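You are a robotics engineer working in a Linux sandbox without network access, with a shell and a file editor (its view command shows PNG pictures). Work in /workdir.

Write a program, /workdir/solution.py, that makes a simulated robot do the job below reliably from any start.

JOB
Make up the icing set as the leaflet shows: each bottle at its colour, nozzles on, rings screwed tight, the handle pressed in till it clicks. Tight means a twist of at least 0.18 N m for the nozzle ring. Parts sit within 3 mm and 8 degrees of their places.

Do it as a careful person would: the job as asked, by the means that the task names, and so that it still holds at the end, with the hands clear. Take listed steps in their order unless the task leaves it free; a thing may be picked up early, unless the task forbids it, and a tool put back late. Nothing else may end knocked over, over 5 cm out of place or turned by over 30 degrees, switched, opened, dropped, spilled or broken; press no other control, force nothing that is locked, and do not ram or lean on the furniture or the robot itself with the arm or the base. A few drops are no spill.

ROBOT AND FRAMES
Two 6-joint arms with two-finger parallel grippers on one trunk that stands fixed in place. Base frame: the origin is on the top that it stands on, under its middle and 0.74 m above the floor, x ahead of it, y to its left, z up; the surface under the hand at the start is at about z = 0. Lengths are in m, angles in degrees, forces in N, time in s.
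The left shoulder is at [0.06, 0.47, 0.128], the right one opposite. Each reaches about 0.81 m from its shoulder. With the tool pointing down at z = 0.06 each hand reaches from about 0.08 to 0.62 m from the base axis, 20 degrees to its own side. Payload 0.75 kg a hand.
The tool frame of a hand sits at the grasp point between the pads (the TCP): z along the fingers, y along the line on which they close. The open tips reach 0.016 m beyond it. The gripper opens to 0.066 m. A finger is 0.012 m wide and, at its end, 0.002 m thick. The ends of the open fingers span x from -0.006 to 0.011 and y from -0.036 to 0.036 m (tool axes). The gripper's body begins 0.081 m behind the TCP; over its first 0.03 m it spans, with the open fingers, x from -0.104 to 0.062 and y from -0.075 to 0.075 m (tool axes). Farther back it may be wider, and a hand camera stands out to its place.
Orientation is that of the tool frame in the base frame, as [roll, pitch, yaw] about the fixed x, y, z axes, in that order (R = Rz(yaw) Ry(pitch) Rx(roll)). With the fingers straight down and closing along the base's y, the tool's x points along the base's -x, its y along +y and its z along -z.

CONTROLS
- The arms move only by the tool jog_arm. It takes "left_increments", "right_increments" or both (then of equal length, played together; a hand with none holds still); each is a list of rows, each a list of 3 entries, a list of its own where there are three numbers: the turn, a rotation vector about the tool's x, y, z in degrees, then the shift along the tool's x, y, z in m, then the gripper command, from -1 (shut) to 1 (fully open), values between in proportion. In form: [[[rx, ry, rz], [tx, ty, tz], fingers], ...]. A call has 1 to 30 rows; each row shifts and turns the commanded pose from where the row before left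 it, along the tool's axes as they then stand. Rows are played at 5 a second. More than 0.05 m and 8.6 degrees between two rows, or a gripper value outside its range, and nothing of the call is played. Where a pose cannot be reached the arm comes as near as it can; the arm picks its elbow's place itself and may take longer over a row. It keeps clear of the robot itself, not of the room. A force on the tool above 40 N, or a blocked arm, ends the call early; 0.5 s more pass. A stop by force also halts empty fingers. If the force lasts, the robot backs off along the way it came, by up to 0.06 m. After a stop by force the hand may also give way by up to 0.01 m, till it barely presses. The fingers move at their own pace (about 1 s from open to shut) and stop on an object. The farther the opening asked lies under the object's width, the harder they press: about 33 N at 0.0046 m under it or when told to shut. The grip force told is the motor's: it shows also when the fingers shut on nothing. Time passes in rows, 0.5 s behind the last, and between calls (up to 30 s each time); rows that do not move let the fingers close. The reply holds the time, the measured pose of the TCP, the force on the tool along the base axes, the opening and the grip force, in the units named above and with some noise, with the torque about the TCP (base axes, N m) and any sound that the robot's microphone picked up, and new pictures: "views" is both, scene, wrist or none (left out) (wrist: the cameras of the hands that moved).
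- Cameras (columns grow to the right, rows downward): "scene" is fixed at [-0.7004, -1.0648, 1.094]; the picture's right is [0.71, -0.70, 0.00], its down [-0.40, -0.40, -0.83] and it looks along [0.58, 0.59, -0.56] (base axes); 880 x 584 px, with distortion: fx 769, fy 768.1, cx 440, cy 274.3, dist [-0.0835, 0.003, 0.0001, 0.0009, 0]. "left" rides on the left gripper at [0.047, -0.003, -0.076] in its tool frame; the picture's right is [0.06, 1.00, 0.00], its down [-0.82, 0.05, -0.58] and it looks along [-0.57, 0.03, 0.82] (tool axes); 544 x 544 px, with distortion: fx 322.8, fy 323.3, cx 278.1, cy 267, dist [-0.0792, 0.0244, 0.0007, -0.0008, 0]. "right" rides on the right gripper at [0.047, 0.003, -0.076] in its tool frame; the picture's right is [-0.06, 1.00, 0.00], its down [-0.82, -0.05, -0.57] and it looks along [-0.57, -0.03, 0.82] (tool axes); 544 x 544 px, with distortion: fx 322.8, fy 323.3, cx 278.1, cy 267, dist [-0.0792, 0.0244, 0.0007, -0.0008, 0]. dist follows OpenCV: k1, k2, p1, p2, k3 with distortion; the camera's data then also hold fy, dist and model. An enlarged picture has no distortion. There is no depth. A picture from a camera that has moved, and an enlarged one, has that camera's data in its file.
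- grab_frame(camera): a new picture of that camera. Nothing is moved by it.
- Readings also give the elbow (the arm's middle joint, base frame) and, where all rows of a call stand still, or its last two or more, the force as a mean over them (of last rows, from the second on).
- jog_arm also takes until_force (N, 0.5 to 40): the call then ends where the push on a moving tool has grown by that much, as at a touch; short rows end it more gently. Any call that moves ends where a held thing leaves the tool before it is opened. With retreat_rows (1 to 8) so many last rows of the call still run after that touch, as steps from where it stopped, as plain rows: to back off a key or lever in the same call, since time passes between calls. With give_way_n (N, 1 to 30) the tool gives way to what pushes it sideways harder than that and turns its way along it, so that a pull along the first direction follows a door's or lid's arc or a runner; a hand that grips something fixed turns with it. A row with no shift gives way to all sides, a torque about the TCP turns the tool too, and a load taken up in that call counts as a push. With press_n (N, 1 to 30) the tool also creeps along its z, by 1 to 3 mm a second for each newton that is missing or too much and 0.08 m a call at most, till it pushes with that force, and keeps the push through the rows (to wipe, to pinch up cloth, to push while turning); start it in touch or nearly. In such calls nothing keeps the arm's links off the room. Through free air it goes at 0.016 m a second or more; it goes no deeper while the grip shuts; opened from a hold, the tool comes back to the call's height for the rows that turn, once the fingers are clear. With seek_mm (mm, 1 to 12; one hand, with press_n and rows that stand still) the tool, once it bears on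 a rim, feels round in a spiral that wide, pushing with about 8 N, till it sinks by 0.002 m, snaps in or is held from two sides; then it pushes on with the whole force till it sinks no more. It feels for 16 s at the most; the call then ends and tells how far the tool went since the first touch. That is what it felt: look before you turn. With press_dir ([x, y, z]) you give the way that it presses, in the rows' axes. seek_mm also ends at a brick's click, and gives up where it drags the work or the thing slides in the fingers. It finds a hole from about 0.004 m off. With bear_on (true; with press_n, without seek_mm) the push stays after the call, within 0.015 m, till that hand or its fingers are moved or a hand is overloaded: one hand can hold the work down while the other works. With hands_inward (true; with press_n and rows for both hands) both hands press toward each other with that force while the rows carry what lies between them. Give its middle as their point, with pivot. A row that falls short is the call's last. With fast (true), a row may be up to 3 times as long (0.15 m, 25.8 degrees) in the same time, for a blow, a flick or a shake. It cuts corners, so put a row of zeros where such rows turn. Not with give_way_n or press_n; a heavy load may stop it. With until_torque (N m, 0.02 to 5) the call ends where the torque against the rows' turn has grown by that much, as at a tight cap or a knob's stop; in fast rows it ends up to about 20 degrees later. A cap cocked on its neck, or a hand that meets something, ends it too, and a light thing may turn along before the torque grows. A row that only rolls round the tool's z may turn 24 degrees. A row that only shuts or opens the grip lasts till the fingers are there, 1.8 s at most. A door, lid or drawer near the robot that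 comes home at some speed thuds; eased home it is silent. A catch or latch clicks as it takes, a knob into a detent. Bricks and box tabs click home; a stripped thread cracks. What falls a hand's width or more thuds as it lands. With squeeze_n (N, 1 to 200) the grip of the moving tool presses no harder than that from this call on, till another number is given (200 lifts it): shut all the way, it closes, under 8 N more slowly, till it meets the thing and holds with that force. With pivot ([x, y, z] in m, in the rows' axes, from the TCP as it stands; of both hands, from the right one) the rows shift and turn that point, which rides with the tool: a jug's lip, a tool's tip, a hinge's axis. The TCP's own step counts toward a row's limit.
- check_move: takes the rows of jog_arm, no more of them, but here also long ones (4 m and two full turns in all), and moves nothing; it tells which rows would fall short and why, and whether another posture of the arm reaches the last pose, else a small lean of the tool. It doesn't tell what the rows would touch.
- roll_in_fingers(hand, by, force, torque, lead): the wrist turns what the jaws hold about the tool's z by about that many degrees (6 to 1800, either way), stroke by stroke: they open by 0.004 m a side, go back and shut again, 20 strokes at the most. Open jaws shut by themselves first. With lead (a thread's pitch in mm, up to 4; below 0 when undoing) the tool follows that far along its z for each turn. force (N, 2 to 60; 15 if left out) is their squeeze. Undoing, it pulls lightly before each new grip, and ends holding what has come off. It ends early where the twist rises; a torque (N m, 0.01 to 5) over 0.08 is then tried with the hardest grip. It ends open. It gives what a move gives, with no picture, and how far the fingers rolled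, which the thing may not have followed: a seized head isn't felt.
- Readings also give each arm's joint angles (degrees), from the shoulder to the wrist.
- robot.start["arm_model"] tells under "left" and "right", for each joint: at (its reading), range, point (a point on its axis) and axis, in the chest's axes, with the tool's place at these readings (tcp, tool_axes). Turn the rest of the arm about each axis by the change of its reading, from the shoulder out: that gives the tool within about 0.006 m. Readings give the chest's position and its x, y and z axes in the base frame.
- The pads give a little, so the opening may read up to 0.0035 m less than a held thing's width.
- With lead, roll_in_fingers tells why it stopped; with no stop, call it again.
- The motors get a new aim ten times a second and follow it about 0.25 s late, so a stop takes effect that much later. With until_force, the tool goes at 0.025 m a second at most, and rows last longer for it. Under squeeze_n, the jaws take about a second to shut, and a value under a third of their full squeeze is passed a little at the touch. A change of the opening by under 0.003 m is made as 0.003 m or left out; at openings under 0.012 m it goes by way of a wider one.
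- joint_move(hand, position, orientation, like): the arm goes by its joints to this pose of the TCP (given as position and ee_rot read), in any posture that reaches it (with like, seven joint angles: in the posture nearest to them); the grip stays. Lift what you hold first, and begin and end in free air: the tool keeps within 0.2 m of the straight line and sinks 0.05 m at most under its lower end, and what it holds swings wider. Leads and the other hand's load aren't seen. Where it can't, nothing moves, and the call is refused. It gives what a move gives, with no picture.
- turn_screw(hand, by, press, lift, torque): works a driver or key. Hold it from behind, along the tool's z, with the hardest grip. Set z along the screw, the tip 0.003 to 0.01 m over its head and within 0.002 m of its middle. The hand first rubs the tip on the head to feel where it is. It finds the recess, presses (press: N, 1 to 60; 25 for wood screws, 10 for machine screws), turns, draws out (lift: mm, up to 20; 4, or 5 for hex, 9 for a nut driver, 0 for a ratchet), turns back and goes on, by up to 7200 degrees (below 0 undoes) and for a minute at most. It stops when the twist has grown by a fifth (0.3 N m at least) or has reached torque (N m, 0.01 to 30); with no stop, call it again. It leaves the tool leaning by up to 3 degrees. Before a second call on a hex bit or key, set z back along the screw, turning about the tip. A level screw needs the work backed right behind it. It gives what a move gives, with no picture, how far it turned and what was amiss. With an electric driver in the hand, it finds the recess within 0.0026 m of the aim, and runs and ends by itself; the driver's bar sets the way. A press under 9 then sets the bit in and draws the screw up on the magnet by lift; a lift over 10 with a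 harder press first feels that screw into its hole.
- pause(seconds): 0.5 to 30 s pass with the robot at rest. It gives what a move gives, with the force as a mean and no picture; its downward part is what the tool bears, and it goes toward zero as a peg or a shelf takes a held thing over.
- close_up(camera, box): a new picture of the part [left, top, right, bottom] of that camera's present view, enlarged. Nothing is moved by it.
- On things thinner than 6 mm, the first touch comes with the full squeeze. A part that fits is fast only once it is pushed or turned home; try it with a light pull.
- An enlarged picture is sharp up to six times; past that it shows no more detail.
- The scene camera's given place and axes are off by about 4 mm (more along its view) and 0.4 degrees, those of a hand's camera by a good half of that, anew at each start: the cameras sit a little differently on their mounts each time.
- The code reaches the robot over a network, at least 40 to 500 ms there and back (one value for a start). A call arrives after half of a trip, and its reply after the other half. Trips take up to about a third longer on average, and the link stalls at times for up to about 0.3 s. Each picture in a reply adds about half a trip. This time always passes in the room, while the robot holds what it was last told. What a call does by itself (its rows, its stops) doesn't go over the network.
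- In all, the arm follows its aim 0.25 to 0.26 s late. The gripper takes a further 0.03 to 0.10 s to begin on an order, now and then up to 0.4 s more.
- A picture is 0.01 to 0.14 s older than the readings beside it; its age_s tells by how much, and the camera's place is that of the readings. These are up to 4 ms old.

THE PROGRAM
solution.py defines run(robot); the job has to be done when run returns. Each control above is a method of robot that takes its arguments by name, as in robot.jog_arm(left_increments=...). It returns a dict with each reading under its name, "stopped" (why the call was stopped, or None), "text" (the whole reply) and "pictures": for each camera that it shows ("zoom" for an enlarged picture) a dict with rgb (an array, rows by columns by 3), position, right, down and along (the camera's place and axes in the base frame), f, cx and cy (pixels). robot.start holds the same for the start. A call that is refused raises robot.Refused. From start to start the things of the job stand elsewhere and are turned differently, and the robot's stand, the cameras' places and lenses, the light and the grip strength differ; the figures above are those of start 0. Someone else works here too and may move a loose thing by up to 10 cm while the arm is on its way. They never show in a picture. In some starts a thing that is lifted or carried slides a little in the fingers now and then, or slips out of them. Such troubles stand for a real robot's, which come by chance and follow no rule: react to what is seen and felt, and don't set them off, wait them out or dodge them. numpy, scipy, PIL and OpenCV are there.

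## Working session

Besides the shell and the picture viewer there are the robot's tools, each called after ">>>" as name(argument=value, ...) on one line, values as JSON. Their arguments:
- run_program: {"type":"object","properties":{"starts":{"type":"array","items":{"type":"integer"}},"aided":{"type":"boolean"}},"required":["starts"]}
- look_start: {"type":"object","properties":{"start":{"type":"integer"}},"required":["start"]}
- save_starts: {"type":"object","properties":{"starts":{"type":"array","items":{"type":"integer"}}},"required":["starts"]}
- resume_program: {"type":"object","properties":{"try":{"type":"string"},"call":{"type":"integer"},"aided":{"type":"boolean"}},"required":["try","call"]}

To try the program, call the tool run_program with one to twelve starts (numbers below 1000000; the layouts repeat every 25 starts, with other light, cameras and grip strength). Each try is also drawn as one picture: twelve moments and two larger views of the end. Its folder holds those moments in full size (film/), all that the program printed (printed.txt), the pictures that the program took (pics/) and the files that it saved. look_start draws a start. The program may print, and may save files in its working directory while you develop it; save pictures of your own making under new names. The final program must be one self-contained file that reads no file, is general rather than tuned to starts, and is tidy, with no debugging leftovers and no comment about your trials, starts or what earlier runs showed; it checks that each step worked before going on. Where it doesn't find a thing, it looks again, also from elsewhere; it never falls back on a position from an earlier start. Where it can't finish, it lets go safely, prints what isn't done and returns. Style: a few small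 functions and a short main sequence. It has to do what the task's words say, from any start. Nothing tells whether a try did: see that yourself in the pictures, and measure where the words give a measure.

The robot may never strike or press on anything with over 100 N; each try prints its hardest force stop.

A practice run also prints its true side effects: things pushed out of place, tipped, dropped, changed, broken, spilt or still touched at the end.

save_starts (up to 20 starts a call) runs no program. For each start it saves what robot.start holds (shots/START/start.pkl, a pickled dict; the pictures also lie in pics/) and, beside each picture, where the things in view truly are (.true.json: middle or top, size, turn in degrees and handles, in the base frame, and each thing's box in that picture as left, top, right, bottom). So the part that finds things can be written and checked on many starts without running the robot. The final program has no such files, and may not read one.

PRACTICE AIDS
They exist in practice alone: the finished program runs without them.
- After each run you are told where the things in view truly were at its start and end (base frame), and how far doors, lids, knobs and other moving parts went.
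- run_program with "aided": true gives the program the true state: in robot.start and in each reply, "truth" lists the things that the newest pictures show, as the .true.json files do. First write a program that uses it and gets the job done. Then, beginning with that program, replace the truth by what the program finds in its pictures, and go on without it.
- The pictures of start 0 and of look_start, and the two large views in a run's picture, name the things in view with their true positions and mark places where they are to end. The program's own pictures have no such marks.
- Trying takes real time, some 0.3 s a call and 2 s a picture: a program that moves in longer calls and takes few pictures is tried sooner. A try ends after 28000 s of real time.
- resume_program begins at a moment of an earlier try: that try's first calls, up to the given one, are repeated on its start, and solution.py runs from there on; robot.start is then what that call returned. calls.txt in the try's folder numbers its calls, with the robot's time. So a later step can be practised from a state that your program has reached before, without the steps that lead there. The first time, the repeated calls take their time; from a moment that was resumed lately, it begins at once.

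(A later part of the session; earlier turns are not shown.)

```bash
cd /workdir && cat src/a_geometry.py src/b_shapes.py src/c_view.py
```

```text
"""Make up the icing set: bottles, then nozzles, then rings, then the handle.

The arms calibrate themselves on the caddy. Every part is measured by fitting its outline to the hand
cameras' pictures: where it stands, how it sits in the fingers, and how it sits once it is let go.
"""
from collections import namedtuple
from contextlib import suppress
from itertools import groupby, product

import cv2
import numpy as np
from scipy.optimize import least_squares, linear_sum_assignment
from scipy.spatial.transform import Rotation
from scipy.special import softmax

inv, norm = np.linalg.inv, np.linalg.norm


class Trouble(Exception):
    """A step did not work out."""


class Stopped(Trouble):
    """A move ended early."""


# ---------------------------------------------------------------- poses (4 x 4 matrices, metres, degrees)

def shift(x=0.0, y=0.0, z=0.0):
    pose = np.eye(4)
    pose[:3, 3] = x, y, z
    return pose


def turn(x=0.0, y=0.0, z=0.0):
    pose = np.eye(4)
    pose[:3, :3] = cv2.Rodrigues(np.radians([x, y, z], dtype=float))[0]
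    return pose


def turn_of(pose):
    return np.degrees(Rotation.from_matrix(pose[:3, :3]).as_rotvec())


def step(six):
    return shift(*six[:3]) @ turn(*six[3:])


def nudged(pose, six):
    """The pose shifted, and turned about its own origin, along the base axes."""
    return shift(*pose[:3, 3]) @ step(six) @ shift(*-pose[:3, 3]) @ pose


def gap(pose, target):
    """The nudge that takes the pose to the target."""
    return np.r_[target[:3, 3] - pose[:3, 3], turn_of(target @ inv(pose))]


def apply(pose, points):
    return np.asarray(points) @ pose[:3, :3].T + pose[:3, 3]


def unit(vectors):
    return vectors / np.maximum(norm(vectors, axis=-1, keepdims=True), 1e-12)


def angle(a, b):
    return np.degrees(np.arccos(np.clip(a @ b, -1, 1)))


def bearing(vector):
    return np.degrees(np.arctan2(vector[1], vector[0]))


def downward(heading, lean=0.0):
    """Fingers down, with the camera looking toward the heading and the fingertips leaning that way."""
    return turn(z=heading) @ turn(y=180 - lean)


# ---------------------------------------------------------------- shapes (drawn in millimetres)

class Solid:
    """A convex body round the z axis, from (half width, height) pairs: round, or square with round corners."""

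    def __init__(self, profile, corner=None, spacing=0.002, half_length=None):
        around = (np.arange(32) + 0.5) * np.pi / 16
        out = np.c_[np.cos(around), np.sin(around)]
        rings = np.array([np.c_[np.sign(out) * [r, half_length or r] + (1.003 * out - np.sign(out)) * (corner or r),
                                np.full(32, z)] for r, z in profile]) / 1000
        along, up = np.roll(rings, -1, 1) - rings, np.diff(rings, axis=0)
        sides, cap = unit(np.cross(along[:-1], up)), np.tile([0, 0, 1.0], (1, 32, 1))
        faces = np.r_[-cap, sides, cap]
        self.corners, self.normals = rings.reshape(-1, 3), faces.reshape(-1, 3)[31:-31]
        self.offsets = (self.corners @ self.normals.T).max(0)
        edges = np.r_[np.c_[rings, along, faces[:-1], faces[1:]], np.c_[rings[:-1], up, sides, np.roll(sides, 1, 1)]]
        self.edges = np.array([np.r_[dot, edge[6:]] for edge in edges.reshape(-1, 12)
                               for dot in dots(edge[:3], edge[3:6], spacing)])
        self.sharp = (self.edges[:, 6:9] * self.edges[:, 9:]).sum(1) < 0.3

    def outline(self, eye):
        sight = eye - self.edges[:, :3]
        one, other = (sight * self.edges[:, 6:9]).sum(1) > 0, (sight * self.edges[:, 9:]).sum(1) > 0
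        return self.edges[(one != other) | (one & self.sharp), :6]

    def hides(self, points, eye):
        rate = (eye - points) @ self.normals.T + 1e-12
        crossing = (self.offsets - 0.0002 - points @ self.normals.T) / rate
        return np.where(rate < 0, crossing, 0).max(1, initial=0) < np.where(rate > 0, crossing, 1).min(1, initial=1)

    def distance(self, points):
        return (points @ self.normals.T - self.offsets).max(-1)


def dots(start, along, spacing):
    """Points on a line, each with the line's direction."""
    count = int(norm(along) / spacing + 0.8)
    return [np.r_[start + along * (i + 0.5) / count, unit(along)] for i in range(count)]


def circle(radius, z, count=32):
    around = np.arange(count) * 2 * np.pi / count
    c, s = np.cos(around), np.sin(around)
    return np.c_[c * radius / 1000, s * radius / 1000, np.full(count, z / 1000), -s, c, np.zeros(count)]


def rectangle(x, y, z, half_x, half_y, spacing=0.004):
    corners = np.array([[x + a * half_x, y + b * half_y, z] for a, b in QUADRANTS]) / 1000
    return np.vstack([dots(a, b - a, spacing) for a, b in zip(corners, np.roll(corners, -1, 0))])


class Shape:
    """A kind of thing: its solids, further edges that show on it, and facts about finding and handling it."""

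    def __init__(self, name, solids, marks=(), **facts):
        self.name, self.solids, self.drawn, self.marks, self.spare_grips = name, solids, solids, list(marks), []
        self.corners = np.vstack([solid.corners for solid in solids])
        self.middle = np.array([0, 0, self.corners[:, 2].max() / 2])
        self.radius = norm(self.corners - self.middle, axis=1).max()
        vars(self).update(facts)


QUADRANTS = ((1, 1), (-1, 1), (-1, -1), (1, -1))
COLOURS = ("yellow", "green", "blue", "pink")
TAGS = np.array([[0.052 * a, 0.087 * b, 0.0403] for a, b in QUADRANTS])
POCKETS = [shift(0.052 * a, 0.052 * b, 0.012) for a, b in QUADRANTS]
ANY_WAY, SQUARELY = range(0, 360, 6), range(0, 90, 6)

# A rest is a way to stand or lie: the point of the axis at the height "spot" is then at that level and shows the thing's cue.
Rest = namedtuple("Rest", "tilt spot level turns")
Grip = namedtuple("Grip", "height width depth every force")

CADDY = Shape("caddy", [Solid([(98, 0), (98, 40)], 0.1, 0.1), Solid([(12, 40), (12, 62)])],
              [rectangle(0, 0, 40, 98, 98, 0.007)] + [rectangle(52 * a, 52 * b, 40, 24, 24) for a, b in QUADRANTS]
              + [rectangle(*1000 * tag, 20, 6) for tag in TAGS], drawn=[])
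BOTTLE = Shape("bottle", [Solid([(20, 0), (23, 5.5), (23, 66), (15.4, 79)], 6.3),
                          Solid([(12.9, 79), (12.9, 88), (12.2, 91)]), Solid([(6.5, 91), (6.5, 96.5), (5, 99)])],
               [circle(3.5, 99.2, 16)], size=0.022,
               rests=[Rest(0, 0.038, 0.038, SQUARELY), Rest(90, 0.038, 0.023, ANY_WAY)],
               grip=Grip(0.058, 0.046, 0.008, 90, 20), seat=0, entry=0.028)
NOZZLE = Shape("nozzle", [Solid([(9, 1.2), (9, 11.7), (3.6, 32)])], [circle(11.6, 1.2, 48), circle(3, 32, 16)],
               cue="plain", size=0.0098, rests=[Rest(0, 0.002, 0.002, [0]), Rest(104.5, 0.013, 0.008, ANY_WAY)],
               grip=Grip(0.0115, 0.018, 0.010, 15, 20), seat=0.091, entry=0.008,
               spare_grips=[Grip(0.009, 0.018, 0.013, 15, 20)])
RING = Shape("ring", [Solid([(18, 0), (18, 17.8)])], [circle(9.7, 17.8), circle(13.5, 0)], cue="plain", size=0.014,
             rests=[Rest(0, 0.009, 0.009, [0]), Rest(90, 0.009, 0.018, ANY_WAY), Rest(180, 0.009, 0.009, [0])],
             grip=Grip(0.011, 0.036, 0.009, 15, 20), seat=0.0855, entry=0.026)
HANDLE = Shape("handle", [Solid([(3.5, 0), (5, 2.4), (5, 110)]), Solid([(9, 20), (9, 28)]),
                          Solid([(6, 108.2), (15, 114.3), (15, 127.6), (9, 132)])],
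               cue="plain", size=0.012, rests=[Rest(0, 0.121, 0.129, [0]), Rest(86.3, 0.121, 0.0154, ANY_WAY)],
               grip=Grip(0.121, 0.030, 0.008, 15, 200), seat=0.0435, entry=0.019,
               spare_grips=[Grip(height, 0.010, 0.011, 15, 200) for height in (0.07, 0.045)])
BLOCK = Shape("block", [Solid([(28, 0), (28, 28)], 0.1, 0.003)], [circle(5.7, 28)],
              cue="dark", size=0.004, rests=[Rest(0, 0.028, 0.028, SQUARELY)])
LEAFLET = Shape("leaflet", [Solid([(141, 0), (0.2, 265)], 0.1, 0.01, half_length=210)])
TRUNK = Shape("trunk", [Solid([(52, 0), (52, 60), (32, 95)])])
POLE = Shape("pole", [Solid([(23, 0), (23, 500)], spacing=0.5)])
FOOT = Shape("arm's foot", [Solid([(106, 0), (106, 20)]), Solid([(70, 20), (60, 160)])])
HEEL = Shape("arm's heel", [Solid([(60, 0), (60, 70)], 15)])


def resting(rest, place, heading):
    return shift(*place) @ shift(z=rest.level) @ turn(z=heading) @ turn(y=rest.tilt) @ shift(z=-rest.spot)


class Thing:
    def __init__(self, shape, pose=None, colour=None):
        self.shape, self.pose, self.colour = shape, pose, colour

    def __str__(self):
        return f"{self.colour} bottle" if self.shape is BOTTLE else self.shape.name

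    @property
    def middle(self):
        return apply(self.pose, self.shape.middle)

    def hides(self, points, eye):
        hidden = norm(np.cross(unit(points - eye), self.middle - eye), axis=1) < self.shape.radius
        if hidden.any():
            local = apply(inv(self.pose), np.r_[[eye], points[hidden]])
            hidden[hidden] = np.any([solid.hides(local[1:], local[0]) for solid in self.shape.solids], 0)
        return hidden

    def distance(self, points):
        """How near the points come to the thing; above 0.03 it is only a lower limit."""
        rough = norm(points - self.middle, axis=1) - self.shape.radius
        local = apply(inv(self.pose), points[rough < 0.03])
        return min(solid.distance(local).min(initial=0.03) for solid in self.shape.solids)


# ---------------------------------------------------------------- pictures

PALETTE = {"wood": (0.23, 0.4), "plain": (-0.03, 0.03), "yellow": (0.18, 1.25), "green": (-0.48, 0.68),
           "blue": (-0.38, -0.38), "pink": (0.45, -0.06)}


def sample(image, pixels):
    grid = np.clip(pixels, -9, 9999).astype(np.float32).reshape(len(pixels), -1, 2) if pixels.size else None
    values = np.zeros(0) if grid is None else cv2.remap(image, grid, None, cv2.INTER_LINEAR, borderMode=cv2.BORDER_REPLICATE)
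    return values.reshape(pixels.shape[:-1] + image.shape[2:])


def blur(image, width):
    return cv2.GaussianBlur(np.float32(image), (0, 0), width)


def camera_pose(picture):
    axes = Rotation.from_matrix(np.transpose([picture["right"], picture["down"], picture["along"]]))
    return shift(*picture["position"]) @ turn(*axes.as_rotvec(degrees=True))


class View:
    """A picture, its camera's pose, and which of its pixels the fingers leave free."""

    def __init__(self, picture, pose):
        self.pose = pose
        self.focal = np.array([picture["f"], picture.get("fy", picture["f"])])
        self.centre = np.array([picture["cx"], picture["cy"]])
        self.dist = np.array(picture.get("dist", np.zeros(5)), float)
        self.log = blur(np.log(picture["rgb"] + 20.0), 0.7)
        self.free = np.pad(np.ones(np.array(self.log.shape[:2]) - 6, np.uint8), 3)
        tone = np.log(blur(picture["rgb"], 1) + 8)
        hues = -np.diff(tone)
        casts = np.r_[(hues - PALETTE["wood"])[norm(hues - PALETTE["wood"], axis=-1) < 0.22], np.zeros((5000, 2))]
        unlike = np.float32([norm(hues - np.median(casts, 0) - hue, axis=-1) for hue in PALETTE.values()])
        self.cues = dict(zip(PALETTE, np.uint8(255 * softmax(-(unlike / 0.24) ** 2, axis=0))))
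        self.cues["dark"] = np.uint8(255 * np.clip(3 * (blur(tone.mean(2), 8) - tone.mean(2)) - 0.3, 0, 1))

    def project(self, points, pose=None):
        local = apply(inv(self.pose if pose is None else pose), points)
        x, y = np.moveaxis(local[..., :2] / np.maximum(local[..., 2:], 0.003), -1, 0)
        k1, k2, p1, p2, k3 = self.dist
        r2 = np.minimum(x * x + y * y, 2)
        scale = 1 + r2 * (k1 + r2 * (k2 + r2 * k3)) + 2 * np.clip(p1 * y + p2 * x, -0.01, 0.01)
        return np.stack([x * scale + p2 * r2, y * scale + p1 * r2], -1) * self.focal + self.centre

    def rays(self, pixels):
        flat = cv2.undistortPoints(((pixels - self.centre) / self.focal).reshape(-1, 1, 2), np.eye(3), self.dist)[:, 0]
        return unit(np.c_[flat, np.ones(len(flat))]) @ self.pose[:3, :3].T

    def blot(self, mask, points, rim=0):
        """Clear the mask where the convex body with these corners shows."""
        points = points[apply(inv(self.pose), points)[:, 2] > 0.003]
        if len(points) > 2:
            hull = cv2.convexHull(np.int32(np.clip(self.project(points), -9999, 9999).round()))
            cv2.fillConvexPoly(mask, hull, 0)
            cv2.polylines(mask, [hull], True, 0, 2 * rim + 1)

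    def without(self, things):
        mask = self.free.copy()
        for thing in things:
            for solid in thing.shape.solids:
                self.blot(mask, apply(thing.pose, solid.corners), 2)
        return mask

    def outline(self, shape, pose, others=()):
        """The shape's visible edge points, their pixels and the edges' normals in the picture."""
        edges = np.vstack([solid.outline((inv(pose) @ self.pose)[:3, 3]) for solid in shape.drawn] + shape.marks)
        edges = edges[sample(self.free, self.project(apply(pose, edges[:, :3]))) > 0]
        for thing in [Thing(shape, pose), *others]:
            edges = edges[~thing.hides(apply(pose, edges[:, :3]), self.pose[:3, 3])]
        pixels = self.project(apply(pose, edges[:, :3]))
        along = unit(self.project(apply(pose, edges[:, :3] + 1e-4 * edges[:, 3:])) - pixels)
        return edges[:, :3], pixels, np.c_[along[:, 1], -along[:, 0]]

    def nearest_edges(self, pixels, normals, reach):
        """How far along each normal the best edge lies, and how strong it is."""
        steps = np.arange(-reach - 1, reach + 1.1, 0.5)
        probes = pixels[:, None] + normals[:, None] * steps[:, None]
        profile = sample(self.log, probes)
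        slope = norm(profile[:, 2:] - profile[:, :-2], axis=-1) * sample(self.free, probes)[:, 1:-1]
        before, here, after, steps = slope[:, :-2], slope[:, 1:-1], slope[:, 2:], steps[2:-2]
        peaks = here * (here > before) * (here >= after)
        best = np.arange(len(pixels)), ((np.minimum(peaks, 0.1) + 0.1 * peaks) * np.exp(-0.5 * (steps / reach) ** 2)).argmax(1)
        between = (after - before)[best] / np.maximum((2 * here - before - after)[best], 1e-6)
        return steps[best[1]] + 0.25 * np.clip(between, -1, 1), peaks[best]

    def search(self, shape, poses, reach, others=()):
        """Slide each pose's outline over the picture; gives the pose that fits best, slid to where it does."""
        slopes = [cv2.Sobel(blur(self.log, 1.3), -1, a, 1 - a) * self.free[..., None] / 8 for a in (1, 0)]
        slides, best, best_score = np.mgrid[-reach:reach + 1:2, -reach:reach + 1:2].reshape(2, -1).T, poses[0], 0
        for pose in poses:
            points, pixels, normals = self.outline(shape, pose, others)
            few = slice(None, None, len(points) // 100 + 1)
            across = sum(sample(slopes[i], pixels[None, few] + slides[:, None]) * normals[few, i:i + 1] for i in (0, 1))
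            scores = np.minimum(norm(across, axis=-1), 0.06).sum(1) / (len(points[few]) + 10)
            if scores.max() > best_score:
                was, now = self.rays(pixels.mean(0) + np.array([[0, 0], slides[scores.argmax()]]))
                drop = apply(pose, points)[:, 2].mean() - self.pose[2, 3]
                best, best_score = shift(*drop * (now / now[2] - was / was[2])) @ pose, scores.max()
        return best


def fit(views, shape, pose, slack, others=(), frame=None, reach=8):
    """Fit the shape's outline to the pictures; slack is how far it may shift and turn in the frame.

    Gives its pose, and the share of the outline that then lies on edges."""
    frame = shift(*apply(pose, shape.middle)) if frame is None else frame
    local, change = inv(frame) @ pose, np.zeros(6)
    for span in (reach, reach, (reach + 2) // 2, 3, 2, 2):
        poses, rows = [frame @ step((change + bit) * slack) @ local for bit in np.eye(7, 6) * 1e-3], []
        for view in views:
            points, pixels, normals = view.outline(shape, poses[6], others)
            rates = [((view.project(apply(moved, points)) - pixels) * normals).sum(1) * 1e3 for moved in poses[:6]]
            rows.append(np.transpose([*view.nearest_edges(pixels, normals, span), *rates]))
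        rows, more = np.vstack(rows), np.zeros(6)
        offsets, strength, rates = rows[:, 0], rows[:, 1], rows[:, 2:]
        for width in np.geomspace(span, span / 4, 6):
            weighted = rates.T * np.clip(strength / 0.06 - 0.3, 0, 1) / (1 + ((offsets - rates @ more) / width) ** 2) ** 2
            more = np.linalg.solve(weighted @ rates + np.eye(6), weighted @ offsets - change)
        change += more
    on_edge = (abs(offsets - rates @ more) < 1) & (strength > 0.025)
    return frame @ step(change * slack) @ local, on_edge.sum() / max(len(on_edge), 40)
```

```bash
cd /workdir && cat src/d_arm.py src/e_finding.py
```

```text
# ---------------------------------------------------------------- arms

OPEN, EMPTY = 0.066, 0.005
FINGER = np.array([[8, -1.5, 17.5], [-7.5, -1.5, 17.5], [-17, -1.5, -60], [8, 5, 17.5], [20, 45, -40], [20, 45, -60]]) / 1000
STRETCH, MOST_WRIST = 0.596, 121
ERROR_SIZES = np.array([[0.8, 0.5, 0.5, 3, 3, 3],                      # joints
                        [0.005, 0.004, 0.004, 0.15, 0.15, 0.1],        # base
                        [0.002, 0.002, 0.003, 0.25, 0.25, 0.25]])      # camera


class Arm:
    """One arm. Poses given to it and read from it are true ones: its own errors are allowed for here."""

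    def __init__(self, robot, side):
        self.robot, self.side, self.reply = robot, side, robot.start
        model = robot.start["arm_model"][side]
        joints = np.array([model["point"][1], model["point"][3], model["point"][5], model["tcp"]])
        self.shoulder = joints[0] + robot.start["chest position"]
        self.lengths = norm(np.diff(joints, axis=0), axis=1)
        self.sign = np.sign(self.shoulder[1])
        self.mount = inv(self.reading) @ camera_pose(robot.start["pictures"][side])
        self.errors, self.rest = np.zeros((3, 6)), shift(0.28, 0.47 * self.sign, 0.3) @ downward(0)
        self.aim, self.goal, self.trim, self.opening = self.reading, self.reading, np.zeros(6), OPEN
        self.part, self.held, self.heard = None, None, ""
        self.anchor()

    @property
    def reading(self):
        roll, pitch, yaw = self.reply[self.side + "_ee_rot"]
        return shift(*self.reply[self.side + "_position"]) @ turn(z=yaw) @ turn(y=pitch) @ turn(x=roll)

    @property
    def pose(self):
        return self.corrected(self.reading, self.errors)

    @property
    def width(self):
        return self.reply[self.side + "_width"]

    def links(self, joints):
        """The poses of elbow, wrist and tool."""
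        elbow = shift(*self.shoulder) @ turn(z=joints[0]) @ turn(y=joints[1]) @ shift(z=self.lengths[0])
        wrist = elbow @ turn(y=joints[2]) @ shift(z=self.lengths[1]) @ turn(z=joints[3])
        return elbow, wrist, wrist @ turn(y=joints[4]) @ turn(z=joints[5]) @ shift(z=self.lengths[2])

    def to_wrist(self, pose):
        return pose[:3, 3] - self.lengths[2] * pose[:3, 2] - self.shoulder

    def joints(self, pose):
        wrist, (upper, fore, _) = self.to_wrist(pose), self.lengths
        bend = np.arccos(np.clip((wrist @ wrist - upper ** 2 - fore ** 2) / (2 * upper * fore), -1, 1))
        pitch = bearing([wrist[2], norm(wrist[:2])]) - bearing([upper + fore * np.cos(bend), fore * np.sin(bend)])
        hand = inv(turn(z=bearing(wrist)) @ turn(y=pitch + np.degrees(bend))) @ pose
        return np.array([bearing(wrist), pitch, np.degrees(bend), bearing(hand[:2, 2]),
                         bearing([hand[2, 2], norm(hand[:2, 2])]), bearing([-hand[2, 0], hand[2, 1]])])

    def corrected(self, pose, errors):
        """The pose with these errors added: the offsets of the joints and of the arm's base."""
        joints = self.joints(pose)
        base = nudged(shift(*self.shoulder), errors[1]) @ shift(*-self.shoulder)
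        return base @ self.links(joints + errors[0])[2] @ inv(self.links(joints)[2]) @ pose

    def reading_for(self, pose):
        reading = self.corrected(pose, -self.errors)
        return nudged(reading, gap(self.corrected(reading, self.errors), pose))

    def camera(self, reading, errors):
        return self.corrected(reading, errors) @ self.mount @ step(errors[2])

    def reaches(self, pose):
        reading = self.reading_for(pose)
        _, pitch, bend, roll, wrist, spin = self.joints(reading)
        return (norm(self.to_wrist(reading)) < STRETCH and pitch < 78 and bend < 158 and abs(roll) < 110
                and 15 < wrist < MOST_WRIST and abs(spin) < 168)

    def within_reach(self, pose, pivot=None):
        """The pose, tipped about the pivot toward the shoulder as far as is needed to reach it."""
        pivot = pose[:3, 3] if pivot is None else pivot
        tip = shift(*pivot) @ turn(*unit(np.cross(pivot - self.shoulder, [0, 0, 1]))) @ shift(*-pivot)
        for _ in range(80):
            reading = self.reading_for(pose)
            if norm(self.to_wrist(reading)) < STRETCH and self.joints(reading)[4] < MOST_WRIST:
                break
            pose = tip @ pose
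        return pose

    def line(self, start, end, pace):
        """Poses along a straight line, turning the way that the joints allow."""
        first, last = self.joints(start), self.joints(end)
        count = int(max(norm(end[:3, 3] - start[:3, 3]) / pace, abs(last - first).max() / 7)) + 1
        poses = []
        for share in np.arange(1, count) / count:
            pose = self.links(first + (last - first) * share)[2]
            pose[:3, 3] = start[:3, 3] + (end[:3, 3] - start[:3, 3]) * share
            poses.append(self.within_reach(pose))
        return poses + [end]

    def lead(self, last, joints):
        """How far the command has to run ahead of the soft joints, against weight and friction, to take them on from last."""
        elbow, wrist, tool = (norm(link[:2, 3] - self.shoulder[:2]) for link in self.links(joints))
        hand = 0.8 * wrist + 0.2 * tool
        sag = np.array([0, 2.2 * hand, 1.5 * (hand - np.sign(joints[1]) * elbow), 0, 0, 0])
        return (0.65 * sag + [0.06, 0, 0.1, 0.12, 0.18, 0.12]) * np.clip((joints - last) / 0.05, -1, 1) - sag

    def row(self, start, end):
        return [turn_of(inv(start) @ end).tolist(), (inv(start) @ end)[:3, 3].tolist(), 2 * self.opening / OPEN - 1]

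    def aims(self, poses):
        """The commands that take the tool through these poses, from the present one on."""
        aims, path = [self.aim], [self.joints(self.reading)] * 4 + [self.joints(self.reading_for(pose)) for pose in poses]
        for last, joints in zip(path, path[4:]):
            whole = gap(aims[-1], nudged(self.links(joints + self.lead(last, joints))[2], self.trim))
            count = int(max(norm(whole[:3]) / 0.045, norm(whole[3:]) / 8.4)) + 1
            aims += [nudged(aims[-1], whole * (i + 1) / count) for i in range(count)]
        return aims

    def allows(self, poses):
        """Whether the robot would take the tool through these poses, once the other arm has made way."""
        aims = self.aims(poses)
        aims = aims[:1] + aims[:0:-(len(aims) // 30 + 1)][::-1]
        text = self.robot.check_move(**{self.side + "_increments": list(map(self.row, aims, aims[1:]))})["text"]
        return "short" not in text or "other arm" in text

    def play(self, poses, opening=None, **options):
        """Take the tool through these poses, and then the fingers to the opening."""
        aims = self.aims(poses)
        rows = list(map(self.row, aims, aims[1:]))
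        self.aim, self.goal, self.opening = aims[-1], poses[-1], self.opening if opening is None else opening
        rows.append([[0, 0, 0], [0, 0, 0], 2 * self.opening / OPEN - 1])
        for first in range(0, len(rows), 30):
            self.reply = self.robot.jog_arm(**{self.side + "_increments": rows[first:first + 30]}, **options)
            self.heard += str(self.reply.get("heard", ""))
            if said(self.reply).count('|'): note("SAID", said(self.reply))
            if self.reply["stopped"] or "out of reach" in self.reply["text"]:
                self.aim, self.goal, self.trim = self.reading, self.pose, np.zeros(6)
                raise Stopped(self.reply["stopped"] or f"the {self.side} arm fell short")

    def anchor(self):
        """Give the command as an absolute pose, since rows only add to it and a stop changes it."""
        angles = Rotation.from_matrix(self.aim[:3, :3]).as_euler("xyz", degrees=True)
        with suppress(self.robot.Refused):
            self.reply = self.robot.joint_move(hand=self.side, position=self.aim[:3, 3].tolist(), orientation=angles.tolist(),
                                               like=self.reply[self.side + "_joint angles"])

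    def move(self, target, pace=0.035):
        self.play(self.line(self.goal, target, pace))

    def rise(self, height):
        self.goal = shift(z=max(self.pose[2, 3] - self.goal[2, 3], 0)) @ self.goal
        self.move(self.within_reach(shift(z=height) @ self.goal), 0.015)

    def settle(self, target, point=(0, 0, 0), by_way_of=0.008):
        """Come down to the target, trimming away what the soft joints leave short at that point of the tool."""
        for height in (by_way_of, 0, 0, 0, 0):
            self.trim += gap(self.pose, self.goal) * [0.8, 0.8, 0.6, 0.6, 0.6, 0.6]
            self.move(self.within_reach(shift(z=height) @ target, apply(shift(z=height) @ target, point)), 0.01)
            miss = norm((apply(self.goal, point) - apply(self.pose, point)) * [1, 1, 0.45])
            note("   settle", height, (apply(self.goal, point) - apply(self.pose, point)) * 1000, gap(self.pose, self.goal)[3:])
            if miss < 0.001 and not height:
                break
            if miss > 0.006:
                raise Trouble(f"something is in the {self.side} hand's way")

    def grip(self, opening, **options):
        self.play([self.pose], min(opening, OPEN), **options)

    def twist(self):
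        """The torque with which the wrist turns the tool clockwise."""
        replies = [self.reply, self.robot.pause(seconds=0.5)]
        return -np.mean([reply[self.side + "_torque"] for reply in replies], 0) @ self.reading[:3, 2]

    def look(self):
        picture = self.robot.grab_frame(camera=self.side)["pictures"][self.side]
        view = View(picture, np.eye(4))
        view.arm, view.reading = self, camera_pose(picture) @ inv(self.mount)
        view.pose = self.camera(view.reading, self.errors)
        for sign in (1, -1):
            finger = (FINGER + [0, self.width / 2, 0]) * [1, sign, 1]
            view.blot(view.free, apply(self.corrected(view.reading, self.errors), finger))
        return view

    def vantage(self, point, heading, lean, distance):
        """A pose from which the hand's camera sees the point clear of the fingers."""
        pose = shift(*point) @ downward(heading, lean) @ shift(*np.array([0.26, 0, -0.97]) * distance - self.mount[:3, 3])
        return self.within_reach(pose, np.array(point))


# ---------------------------------------------------------------- finding things

CELL = 0.0025
TABLE = np.mgrid[-0.05:0.7:CELL, -0.65:0.65:CELL]
ANYHOW = np.array([0.02, 0.02, 0.02, 4, 4, 4])
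RESTING = np.array([0.01, 0.01, 0.0007, 0.3, 0.3, 5])


def tag_guesses(view):
    """Poses of the caddy that would explain two small patches of colour in the picture."""
    patches = []
    for colour in COLOURS:
        _, _, sizes, middles = cv2.connectedComponentsWithStats((view.cues[colour] > 127) * view.free)
        for area, ray in zip(sizes[1:, 4], view.rays(middles)[1:]):
            distance = (TAGS[0, 2] - view.pose[2, 3]) / ray[2]
            size = area * distance ** 2 * (ray @ view.pose[:3, 2]) ** 3 / -ray[2] / view.focal.prod()
            if 0 < distance < 0.6 and 3e-4 < size < 7e-4:
                patches.append(view.pose[:3, 3] + distance * ray)
    return [shift(*one) @ turn(z=bearing(other - one) - bearing(tag - TAGS[0])) @ shift(*-TAGS[0])
            for one in patches for other in patches for tag in TAGS[1:]
            if abs(norm(other - one) / norm(tag - TAGS[0]) - 1) < 0.12]


def find_caddy(views, seated):
    """The caddy's pose in the latest picture that shows it well."""
    for view in reversed(views):
        for guess in tag_guesses(view):
            others = [Thing(seat.shape, guess @ seat.place) for seat in seated]
            pose, quality = fit([view], CADDY, guess, ANYHOW, others)
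            if quality > 0.85 and len(view.outline(CADDY, pose, others)[0]) > 150:
                return shift(*pose[:2, 3]) @ turn(z=bearing(pose[:, 0]))
    raise Trouble("the caddy is not to be seen")


def calibrate(arms, views, guess):
    """Work out the arms' errors, and the caddy's pose, from how the caddy shows in the pictures."""
    sightings = []
    for view in views:
        pose = view.search(CADDY, [guess @ turn(z=by) for by in range(-9, 10, 3)], 56)
        pose, quality = fit([view], CADDY, pose, ANYHOW)
        points, pixels, _ = view.outline(CADDY, pose)
        if quality > 0.8 and len(points) > 150:
            sightings.append((view, points[::len(points) // 12], pixels[::len(points) // 12]))

    def unpack(values):
        return (nudged(guess, [values[0] / 10, values[1] / 10, 0, 0, 0, 30 * values[2]]),
                dict(zip(arms, values[3:].reshape(2, 3, 6) * ERROR_SIZES)))

    def misses(values):
        caddy, errors = unpack(values)
        return np.concatenate([3 * (view.project(apply(caddy, points), view.arm.camera(view.reading, errors[view.arm]))
                                    - pixels).ravel() for view, points, pixels in sightings] + [values])

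    answer = least_squares(misses, np.zeros(39), xtol=1e-4, ftol=1e-4)
    note("calibration", len(sightings), answer.fun.std())
    if answer.fun.std() > 1.5 or any(sum(view.arm is arm for view, _, _ in sightings) < 5 for arm in arms):
        raise Trouble("the pictures of the caddy do not agree")
    caddy, errors = unpack(answer.x)
    for arm in arms:
        arm.errors = errors[arm]
    return caddy


def evidence(views, cue, level, known):
    """A map of the table: how well the pictures agree that the cue shows at that level."""
    points, votes, weights = np.dstack([*TABLE, np.full(TABLE.shape[1:], level)]), 0, 0.05
    for view in views:
        pixels = view.project(points)
        weight = sample(view.without(known), pixels) * unit(view.pose[:3, 3] - points)[..., 2] ** 6
        votes, weights = votes + weight * sample(view.cues[cue], pixels), weights + weight
    return np.float32(votes / weights / 255)


def clearest(views, shape, pose, known):
    """The views that show most of the shape, and from above."""
    return sorted(views, key=lambda view: len(view.outline(shape, pose, known)[0])
                  * unit(apply(pose, shape.middle) - view.pose[:3, 3])[2] ** 3)[:3]


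def find_leaflet(views, known):
    """The leaflet's foot is a pale edge with bare table before it and at both its ends."""
    pale = evidence(views, "plain", 0.003, known) - evidence(views, "wood", 0.003, known)
    foot = np.zeros((185, 185), np.float32)
    foot[85:100] = -1
    foot[92:100, 8:-8] = 1
    turns = range(-40, 41, 2)
    scores = np.array([cv2.filter2D(pale, -1, cv2.warpAffine(foot, cv2.getRotationMatrix2D((92, 92), by, 1), foot.shape))
                       for by in turns])
    index, row, column = np.unravel_index(scores.argmax(), scores.shape)
    guess = shift(*TABLE[:, row, column]) @ turn(z=turns[index]) @ shift(LEAFLET.corners[:, 0].max())
    return fit(views, LEAFLET, guess, RESTING, known)


def spots(votes, radius):
    """The places on the map where a circle of that radius stands out from all round it, and by how much."""
    inner, outer = (np.uint8(abs(norm(np.mgrid[-24:25, -24:25], axis=0) - r) < 0.5) for r in (radius, 2.5 * radius))
    votes = cv2.filter2D(votes, -1, inner / inner.sum()) - cv2.dilate(blur(votes, radius / 2), outer)
    peaks = (votes == cv2.dilate(votes, np.ones((13, 13)))) & (votes > 0.15)
    return sorted(zip(votes[peaks], *TABLE[:, peaks]), reverse=True)[:10]


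def likely(chart, shape, poses):
    """The poses in which the map shows the cue all along the shape's axis."""
    axis = np.outer(np.linspace(0.2, 1.8, 9), shape.middle)
    votes = np.array([sample(chart, (apply(pose, axis)[:, :2] - TABLE[:, 0, 0])[:, ::-1] / CELL).mean() for pose in poses])
    return np.array(poses)[votes > votes.max() - 0.2]


def match(views, shape, poses, known, slack=RESTING):
    """The best fit near any of the poses, and its quality."""
    groups = [poses[first:first + 15] for first in range(0, len(poses), 15)]
    guesses = [clearest(views, shape, group[len(group) // 2], known)[0].search(shape, group, 2 * round(400 * shape.size), known)
               for group in groups]
    return max((fit(clearest(views, shape, guess, known), shape, guess, slack, known, reach=4) for guess in guesses),
               key=lambda found: found[1])


def on_table(views, shape, colour, known):
    """Candidates for things of this shape on the table: (votes of the map, pose, quality)."""
    candidates = []
    for rest in shape.rests:
        chart = evidence(views, colour or shape.cue, rest.level, known)
        for votes, *place in spots(chart, shape.size / CELL):
            poses = likely(chart, shape, [resting(rest, place, by) for by in rest.turns])
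            candidates.append((min(votes, 0.45), *match(views, shape, poses, known)))
    return candidates


def on_caddy(views, seats, places, known):
    """Candidates askew on these seats or fallen on these places. No cue helps there, so each gets a few votes."""
    shape = seats[0].shape
    found = [match(views, shape, seat.perches(), known, ANYHOW) for seat in seats]
    found += [match(views, shape, [resting(rest, place, by) for by in rest.turns[::2]], known)
              for rest, place in product(shape.rests, places)]
    return [(0.22, pose, quality) for pose, quality in found]


def sift(candidates, shape, colour, known):
    """The candidates that are good enough and in nothing else's place, the best first."""
    found = []
    for votes, pose, quality in sorted(candidates, key=lambda candidate: -candidate[0] - candidate[2]):
        thing = Thing(shape, pose, colour)
        thing.score = "%.2f+%.2f" % (quality, votes)
        core = 0.8 * apply(pose, shape.corners) + 0.2 * thing.middle
        if (votes + quality > 0.72 and all(other.distance(core) > 0 for other in known)
                and all(norm(other.middle - thing.middle) > 1.2 * shape.radius for other in found)):
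            found.append(thing)
    if candidates: note("find", shape.name, *[t.score for t in found[:6]])
    return found
```

```bash
cd /workdir && cat src/f_planning.py src/g_bench.py
```

```text
# ---------------------------------------------------------------- choosing grasps and paths

def loft(front, back, spacing):
    """Points on a body that runs between two rectangles (z, x from, x to, y from, y to), in millimetres."""
    points = []
    for z, x0, x1, y0, y1 in np.linspace(front, back, (front[0] - back[0]) // spacing + 2):
        xs, ys = (np.linspace(a, b, int((b - a) / spacing) + 2) for a, b in ((x0, x1), (y0, y1)))
        points += [(x, y, z) for x in xs for y in ys if z == front[0] or x in (x0, x1) or y in (y0, y1)]
    return np.array(points) / 1000


FINGER_BODY = np.r_[loft((16, -6, 7, 0, 2), (-48, -27, 27, 0, 26), 8), loft((-48, -27, 27, 0, 26), (-73, -22, 22, 0, 26), 14)]
HAND_BODY = np.r_[loft((-70, -25, 25, -80, 80), (-106, -33, 33, -80, 80), 15),
                  loft((-68, 38, 66, -14, 14), (-98, 38, 66, -14, 14), 11),
                  loft((-92, -112, -60, -30, 30), (-145, -112, -30, -30, 30), 18),
                  loft((-106, -40, 35, -35, 35), (-235, -50, 50, -50, 50), 25)]
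LEANS = sorted(range(-170, 181, 10), key=abs)
LANES = (1, 0.18, 0.11, 0.04)
AMPLE, PLAY, STROKE_STEP = 0.012, 0.012, 4


def room(pose, opening, things, load=np.zeros((0, 3))):
    """How much room a hand and its load have in that pose."""
    finger = FINGER_BODY + [0, opening / 2, 0]
    points = apply(pose, np.r_[finger, finger * [1, -1, 1], HAND_BODY, load])
    return min([points[:, 2].min() + 0.006] + [thing.distance(points) for thing in things])


def hold_for(grip, lean):
    """The tool's pose in the frame of a part that it holds."""
    return shift(z=grip.height) @ downward(0, lean) @ shift(z=-grip.depth)


def best_spin(arm, grip, pose, hold, things):
    """Of the turns about its axis that leave a part alike, the one that gives the hand most room: (room, turn)."""
    best = -1, np.eye(4)
    for by in range(0, 360, grip.every):
        tool = pose @ turn(z=by) @ hold
        merit = AMPLE if abs(tool[2, 1]) < 0.14 and tool[2, 2] < -0.25 else -1
        strain = 1e-5 * abs(arm.joints(tool)[5]) + 0.02 * max(norm(arm.to_wrist(tool)) - 0.56, 0)
        for rise in (0, 0.05, 0.025, 0.09):
            if merit - strain > best[0]:
                above = shift(z=rise) @ tool
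                above = arm.within_reach(above) if rise > 0.05 else above
                merit = min(merit, room(above, grip.width + PLAY, things) if arm.reaches(above) else -1)
        if merit - strain > best[0]:
            best = merit - strain, turn(z=by)
    return best


Plan = namedtuple("Plan", "merit part grip arm hold")


def plan_move(arms, part, grip, goal, things):
    """The arm and the hold with which the part can best be taken to the goal."""
    best = Plan(-1, part, grip, None, None)
    for lean, arm in product(LEANS, arms):
        hold, cost = hold_for(grip, lean), 5e-5 * abs(lean) + 0.002 * norm(goal[:3, 3] - arm.shoulder)
        merit, needed = AMPLE, max(best.merit + cost, -0.001)
        for pose in (goal, part.pose):
            if merit > needed:
                there, spin = best_spin(arm, grip, pose, hold, things)
                merit = min(merit, there)
        if merit > needed and any(arm.allows(route(arm, part.pose @ spin @ hold, 0.2, lane)) for lane in LANES):
            best = Plan(merit - cost, part, grip, arm, spin @ hold)
    return best


def plan_stroke(arms, ring, things):
    """The arm that can turn the ring farthest in one stroke, and the tool's poses on it in the ring's frame."""
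    strokes = []
    for lean, arm in product((0, 4, 10, 20, 30), sorted(arms, key=lambda arm: norm(arm.shoulder - ring.middle))):
        holds = [shift(z=0.003) @ turn(z=-by) @ hold_for(RING.grip, lean) for by in range(0, 720, STROKE_STEP)]
        for free, run in groupby(holds, lambda hold: arm.reaches(ring.pose @ hold) and room(ring.pose @ hold, OPEN, things) > 0.006):
            strokes.append((arm, list(run) * int(free)))
        if max(len(holds) for _, holds in strokes) * STROKE_STEP > 140:
            break
    return max(strokes, key=lambda stroke: len(stroke[1]))


def route(arm, target, height, lane):
    """Poses up to the height, across the table within a lane along its middle, and down to the target."""
    up, over = (arm.within_reach(shift(np.clip(pose[0, 3], 0.28 - lane, 0.28 + lane) - pose[0, 3], 0,
                                       max(height - pose[2, 3], 0)) @ pose) for pose in (arm.goal, target))
    corners = [arm.goal, up, over, target]
    return [pose for start, end in zip(corners, corners[1:]) for pose in arm.line(start, end, 0.03)]


def travel(arm, target, things):
    """Go to the target, as low as will keep the hand and what it holds clear of the things."""
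    load = apply(arm.held, arm.part.shape.corners[::4]) if arm.part else np.zeros((0, 3))
    enough = min(0.025, *(room(pose, max(arm.opening, arm.width), things, load) - 0.002 for pose in (arm.goal, target)))
    best = -1, None
    arm.anchor()
    for height, lane in product(np.arange(0.07 if arm.part else 0.13, 0.35, 0.03), LANES):
        poses = route(arm, target, height, lane)
        least = min(room(pose, max(arm.opening, arm.width), things, load) for pose in poses)
        if least > best[0] and arm.allows(poses):
            best = least, poses
        if best[0] >= enough:
            break
    note("  travel", best[0], enough, height, lane)
    if best[1] is None:
        raise Trouble(f"the {arm.side} arm finds no way")
    arm.trim = np.zeros(6)
    arm.play(best[1])


# ---------------------------------------------------------------- what is on the table

TABLE_VIEWS = ((0.47, 0.16, 0, 0), (0.27, 0.12, -20, -12), (0.1, 0.14, -90, -5), (0.14, 0.3, -130, -12),
               (0.27, 0.42, 0, -12), (0.45, 0.44, 0, -5))
CADDY_VIEWS = ((0, 20, 0.33), (70, 5, 0.3), (130, -20, 0.28), (0, -10, 0.28), (-60, 10, 0.3), (-120, -25, 0.29))
STOCK = [(BOTTLE, colour) for colour in COLOURS] + [(shape, None) for shape in (RING, HANDLE, BLOCK, NOZZLE)]
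IN_SEAT = np.array([0.001, 0.001, 0.002, 2, 2, 2])


class Seat(Thing):
    """A part as it is to sit in the made-up set, with its place in the caddy's frame."""

    def __init__(self, shape, below):
        super().__init__(shape)
        self.place, self.tried, self.filled, self.done = below @ shift(z=shape.seat), False, False, False

    def agrees(self, pose):
        return norm(gap(pose, self.pose)[:3] * [1, 1, 0.6]) < 0.003 and angle(pose[:3, 2], self.pose[:3, 2]) < 6

    def perches(self):
        """Poses in which the part may be caught askew on the seat."""
        return [shift(z=self.shape.entry * share) @ self.pose @ turn(z=by) @ turn(y=tilt) @ turn(z=-by)
                for share, tilt, by in product((0.3, 1), (8, 22), range(0, 360, 24))]


class Bench:
    """The arms, and what is known of the caddy, its seats and the loose things."""

    def __init__(self, robot):
        self.robot, self.arms = robot, [Arm(robot, side) for side in ("left", "right")]
        self.body = [Thing(TRUNK, np.eye(4)), Thing(POLE, shift(0.012, 0, 0.06) @ turn(y=-19))]
        for x, y, _ in (arm.shoulder for arm in self.arms):
            self.body += [Thing(FOOT, shift(x, y)), Thing(HEEL, shift(x - 0.13, y))]
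        self.caddy, self.loose = Thing(CADDY), []
        self.seats = [Seat(*pair) for pair in product((BOTTLE, NOZZLE, RING), POCKETS)] + [Seat(HANDLE, np.eye(4))]

    def seated(self):
        return [seat for seat in self.seats if seat.filled]

    def things(self, *but):
        things = [self.caddy, *self.body, *self.loose, *self.seated()]
        return [thing for thing in things if thing not in but and thing.pose is not None]

    def parts_for(self, seat):
        return [thing for thing in self.loose if str(thing) == str(seat)]

    def due(self):
        """The unfinished seats of the kind whose turn it is."""
        left = [seat for seat in self.seats if not seat.done]
        return [seat for seat in left if seat.shape is left[0].shape]

    def nearer_arm(self, point):
        return min(self.arms, key=lambda arm: norm(arm.shoulder - point))

    def stretch(self, seat):
        """How far the seat is from the arm on whose side its parts are."""
        return norm(seat.middle - self.nearer_arm(sum(part.middle for part in self.parts_for(seat))).shoulder)

    def clicked(self):
        return any(sound in arm.heard for arm in self.arms for sound in ("snap", "click"))

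    def place_caddy(self, pose):
        self.caddy.pose = pose
        for seat in self.seats:
            seat.pose = pose @ seat.place

    def move_seat(self, seat, by):
        seat.pose = shift(*by) @ seat.pose
        seat.place = inv(self.caddy.pose) @ seat.pose

    def check_caddy(self, view):
        """Bring the caddy's pose up to date, if enough of it shows in the picture."""
        others = self.things(self.caddy) + [Thing(view.arm.part.shape, view.arm.pose @ view.arm.held)]
        pose, quality = fit([view], CADDY, self.caddy.pose, RESTING / 5, others)
        shows = len(view.outline(CADDY, pose, others)[0]) > 30
        note(" caddy", quality, len(view.outline(CADDY, pose, others)[0]), gap(self.caddy.pose, pose) * MM)
        if shows and quality < 0.5:
            raise Trouble("the caddy has been moved")
        self.place_caddy(pose if shows else self.caddy.pose)

    def make_way(self, worker=None):
        """Send all arms but the worker to rest."""
        for arm in self.arms:
            if arm is not worker and not np.allclose(arm.goal, arm.rest):
                travel(arm, arm.rest, self.things())

    def tour(self, stops):
        """Each arm in turn takes pictures from its stops and goes back to rest."""
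        views = []
        for arm in self.arms:
            for stop in stops(arm):
                with suppress(Stopped):
                    arm.move(arm.vantage(*stop))
                views.append(arm.look())
            arm.anchor()
            arm.move(arm.rest)
        return views

    def table_tour(self, attempt):
        aside = 0.03 * np.sin(2.4 * attempt)
        return self.tour(lambda arm: [([x, (y + aside) * arm.sign, 0], (heading + 600 * aside) * arm.sign, lean, 0.38)
                                      for x, y, heading, lean in TABLE_VIEWS])

    def caddy_tour(self, pose, stops):
        middle = apply(pose, CADDY.middle)
        return self.tour(lambda arm: [(middle, bearing(middle - arm.shoulder) + heading * arm.sign, lean, distance)
                                      for heading, lean, distance in stops])

    def survey(self, attempt):
        """Look over the whole table, at each attempt from other places."""
        self.arms[1].move(self.arms[1].rest)
        views = self.table_tour(attempt)
        if self.caddy.pose is None:
            views += self.get_bearings(views)
        else:
            views += self.caddy_tour(self.caddy.pose, CADDY_VIEWS[::3 if attempt < 2 else 1])
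            self.review_caddy(views)
        self.take_stock(views)

    def get_bearings(self, views):
        """Find the caddy, calibrate the arms on it and read its colour tags. Gives the further pictures taken."""
        guess = find_caddy(views, [])
        more = self.caddy_tour(guess, CADDY_VIEWS)
        self.place_caddy(calibrate(self.arms, views + more, guess))
        for view in views + more:
            view.pose = view.arm.camera(view.reading, view.arm.errors)
        tags = apply(self.caddy.pose, TAGS)
        votes = [np.mean([sample(view.cues[colour] * view.free, view.project(tags)) for view in more], 0) for colour in COLOURS]
        for colour, pocket in zip(COLOURS, linear_sum_assignment(votes, maximize=True)[1]):
            self.seats[pocket].colour = colour
        return more

    def review_caddy(self, views):
        """See where the caddy stands now and which seats are filled. A part is there if it shows or has another on it."""
        seated = self.seated()
        pose, quality = fit(clearest(views, CADDY, self.caddy.pose, seated), CADDY, self.caddy.pose, RESTING, seated)
        note("SURVEY caddy", quality, gap(self.caddy.pose, pose) * MM)
        if quality < 0.6:
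            pose = find_caddy(views, seated)
            pose = pose @ turn(z=180 * (pose[:, 0] @ self.caddy.pose[:, 0] < 0))
        self.place_caddy(pose)
        for index, seat in reversed(list(enumerate(self.seats))):
            if seat.tried:
                others = [self.caddy] + [other for other in seated if other is not seat]
                pose, quality = fit(clearest(views, seat.shape, seat.pose, others), seat.shape, seat.pose, IN_SEAT, others, reach=4)
                note("  seat", seat, quality, gap(seat.pose, pose) * MM)
                seat.filled = quality > 0.5 and seat.agrees(pose) or any(above.filled for above in self.seats[index + 4:12:4])
                seat.done &= seat.filled

    def bare_top(self):
        """Points on the caddy where a fallen part may have come to lie."""
        grid = np.mgrid[-0.088:0.09:0.008, -0.088:0.09:0.008, 0.04:0.041].reshape(3, -1).T
        points = apply(self.caddy.pose, grid[norm(grid[:, None] - TAGS, axis=2).min(1) > 0.03])
        return [point for point in points if all(seat.distance(point[None]) > 0.006 for seat in self.seated())]

    def take_stock(self, views):
        """Find the loose things. A kind of part that has gone astray is looked for on the caddy as well."""
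        self.loose = []
        self.loose.append(Thing(LEAFLET, find_leaflet(views, self.things())[0]))
        for shape, colour in STOCK:
            seats = [seat for seat in self.seats if (seat.shape, seat.colour) == (shape, colour) and not seat.filled]
            known, astray = self.things(), [seat for seat in seats if seat.tried]
            candidates = on_table(views, shape, colour, known) if seats or shape is BLOCK else []
            candidates += on_caddy(views, astray, self.bare_top(), known) if astray else []
            self.loose += sift(candidates, shape, colour, known)[:len(seats) or 1]
        for handle in self.parts_for(self.seats[-1]):
            if handle.pose[2, 2] > 0.9 and handle.pose[2, 3] < 0.02:
                self.loose = [thing for thing in self.loose if thing.shape is not BLOCK]
                poses = [shift(*handle.pose[:2, 3]) @ turn(z=by) for by in SQUARELY]
                self.loose.append(Thing(BLOCK, match(views, BLOCK, poses, self.things())[0]))
        note("STOCK", [(str(t), (t.middle * 1000).round().tolist(), round(angle(t.pose[:3, 2], np.array([0, 0, 1])))) for t in self.loose])
```

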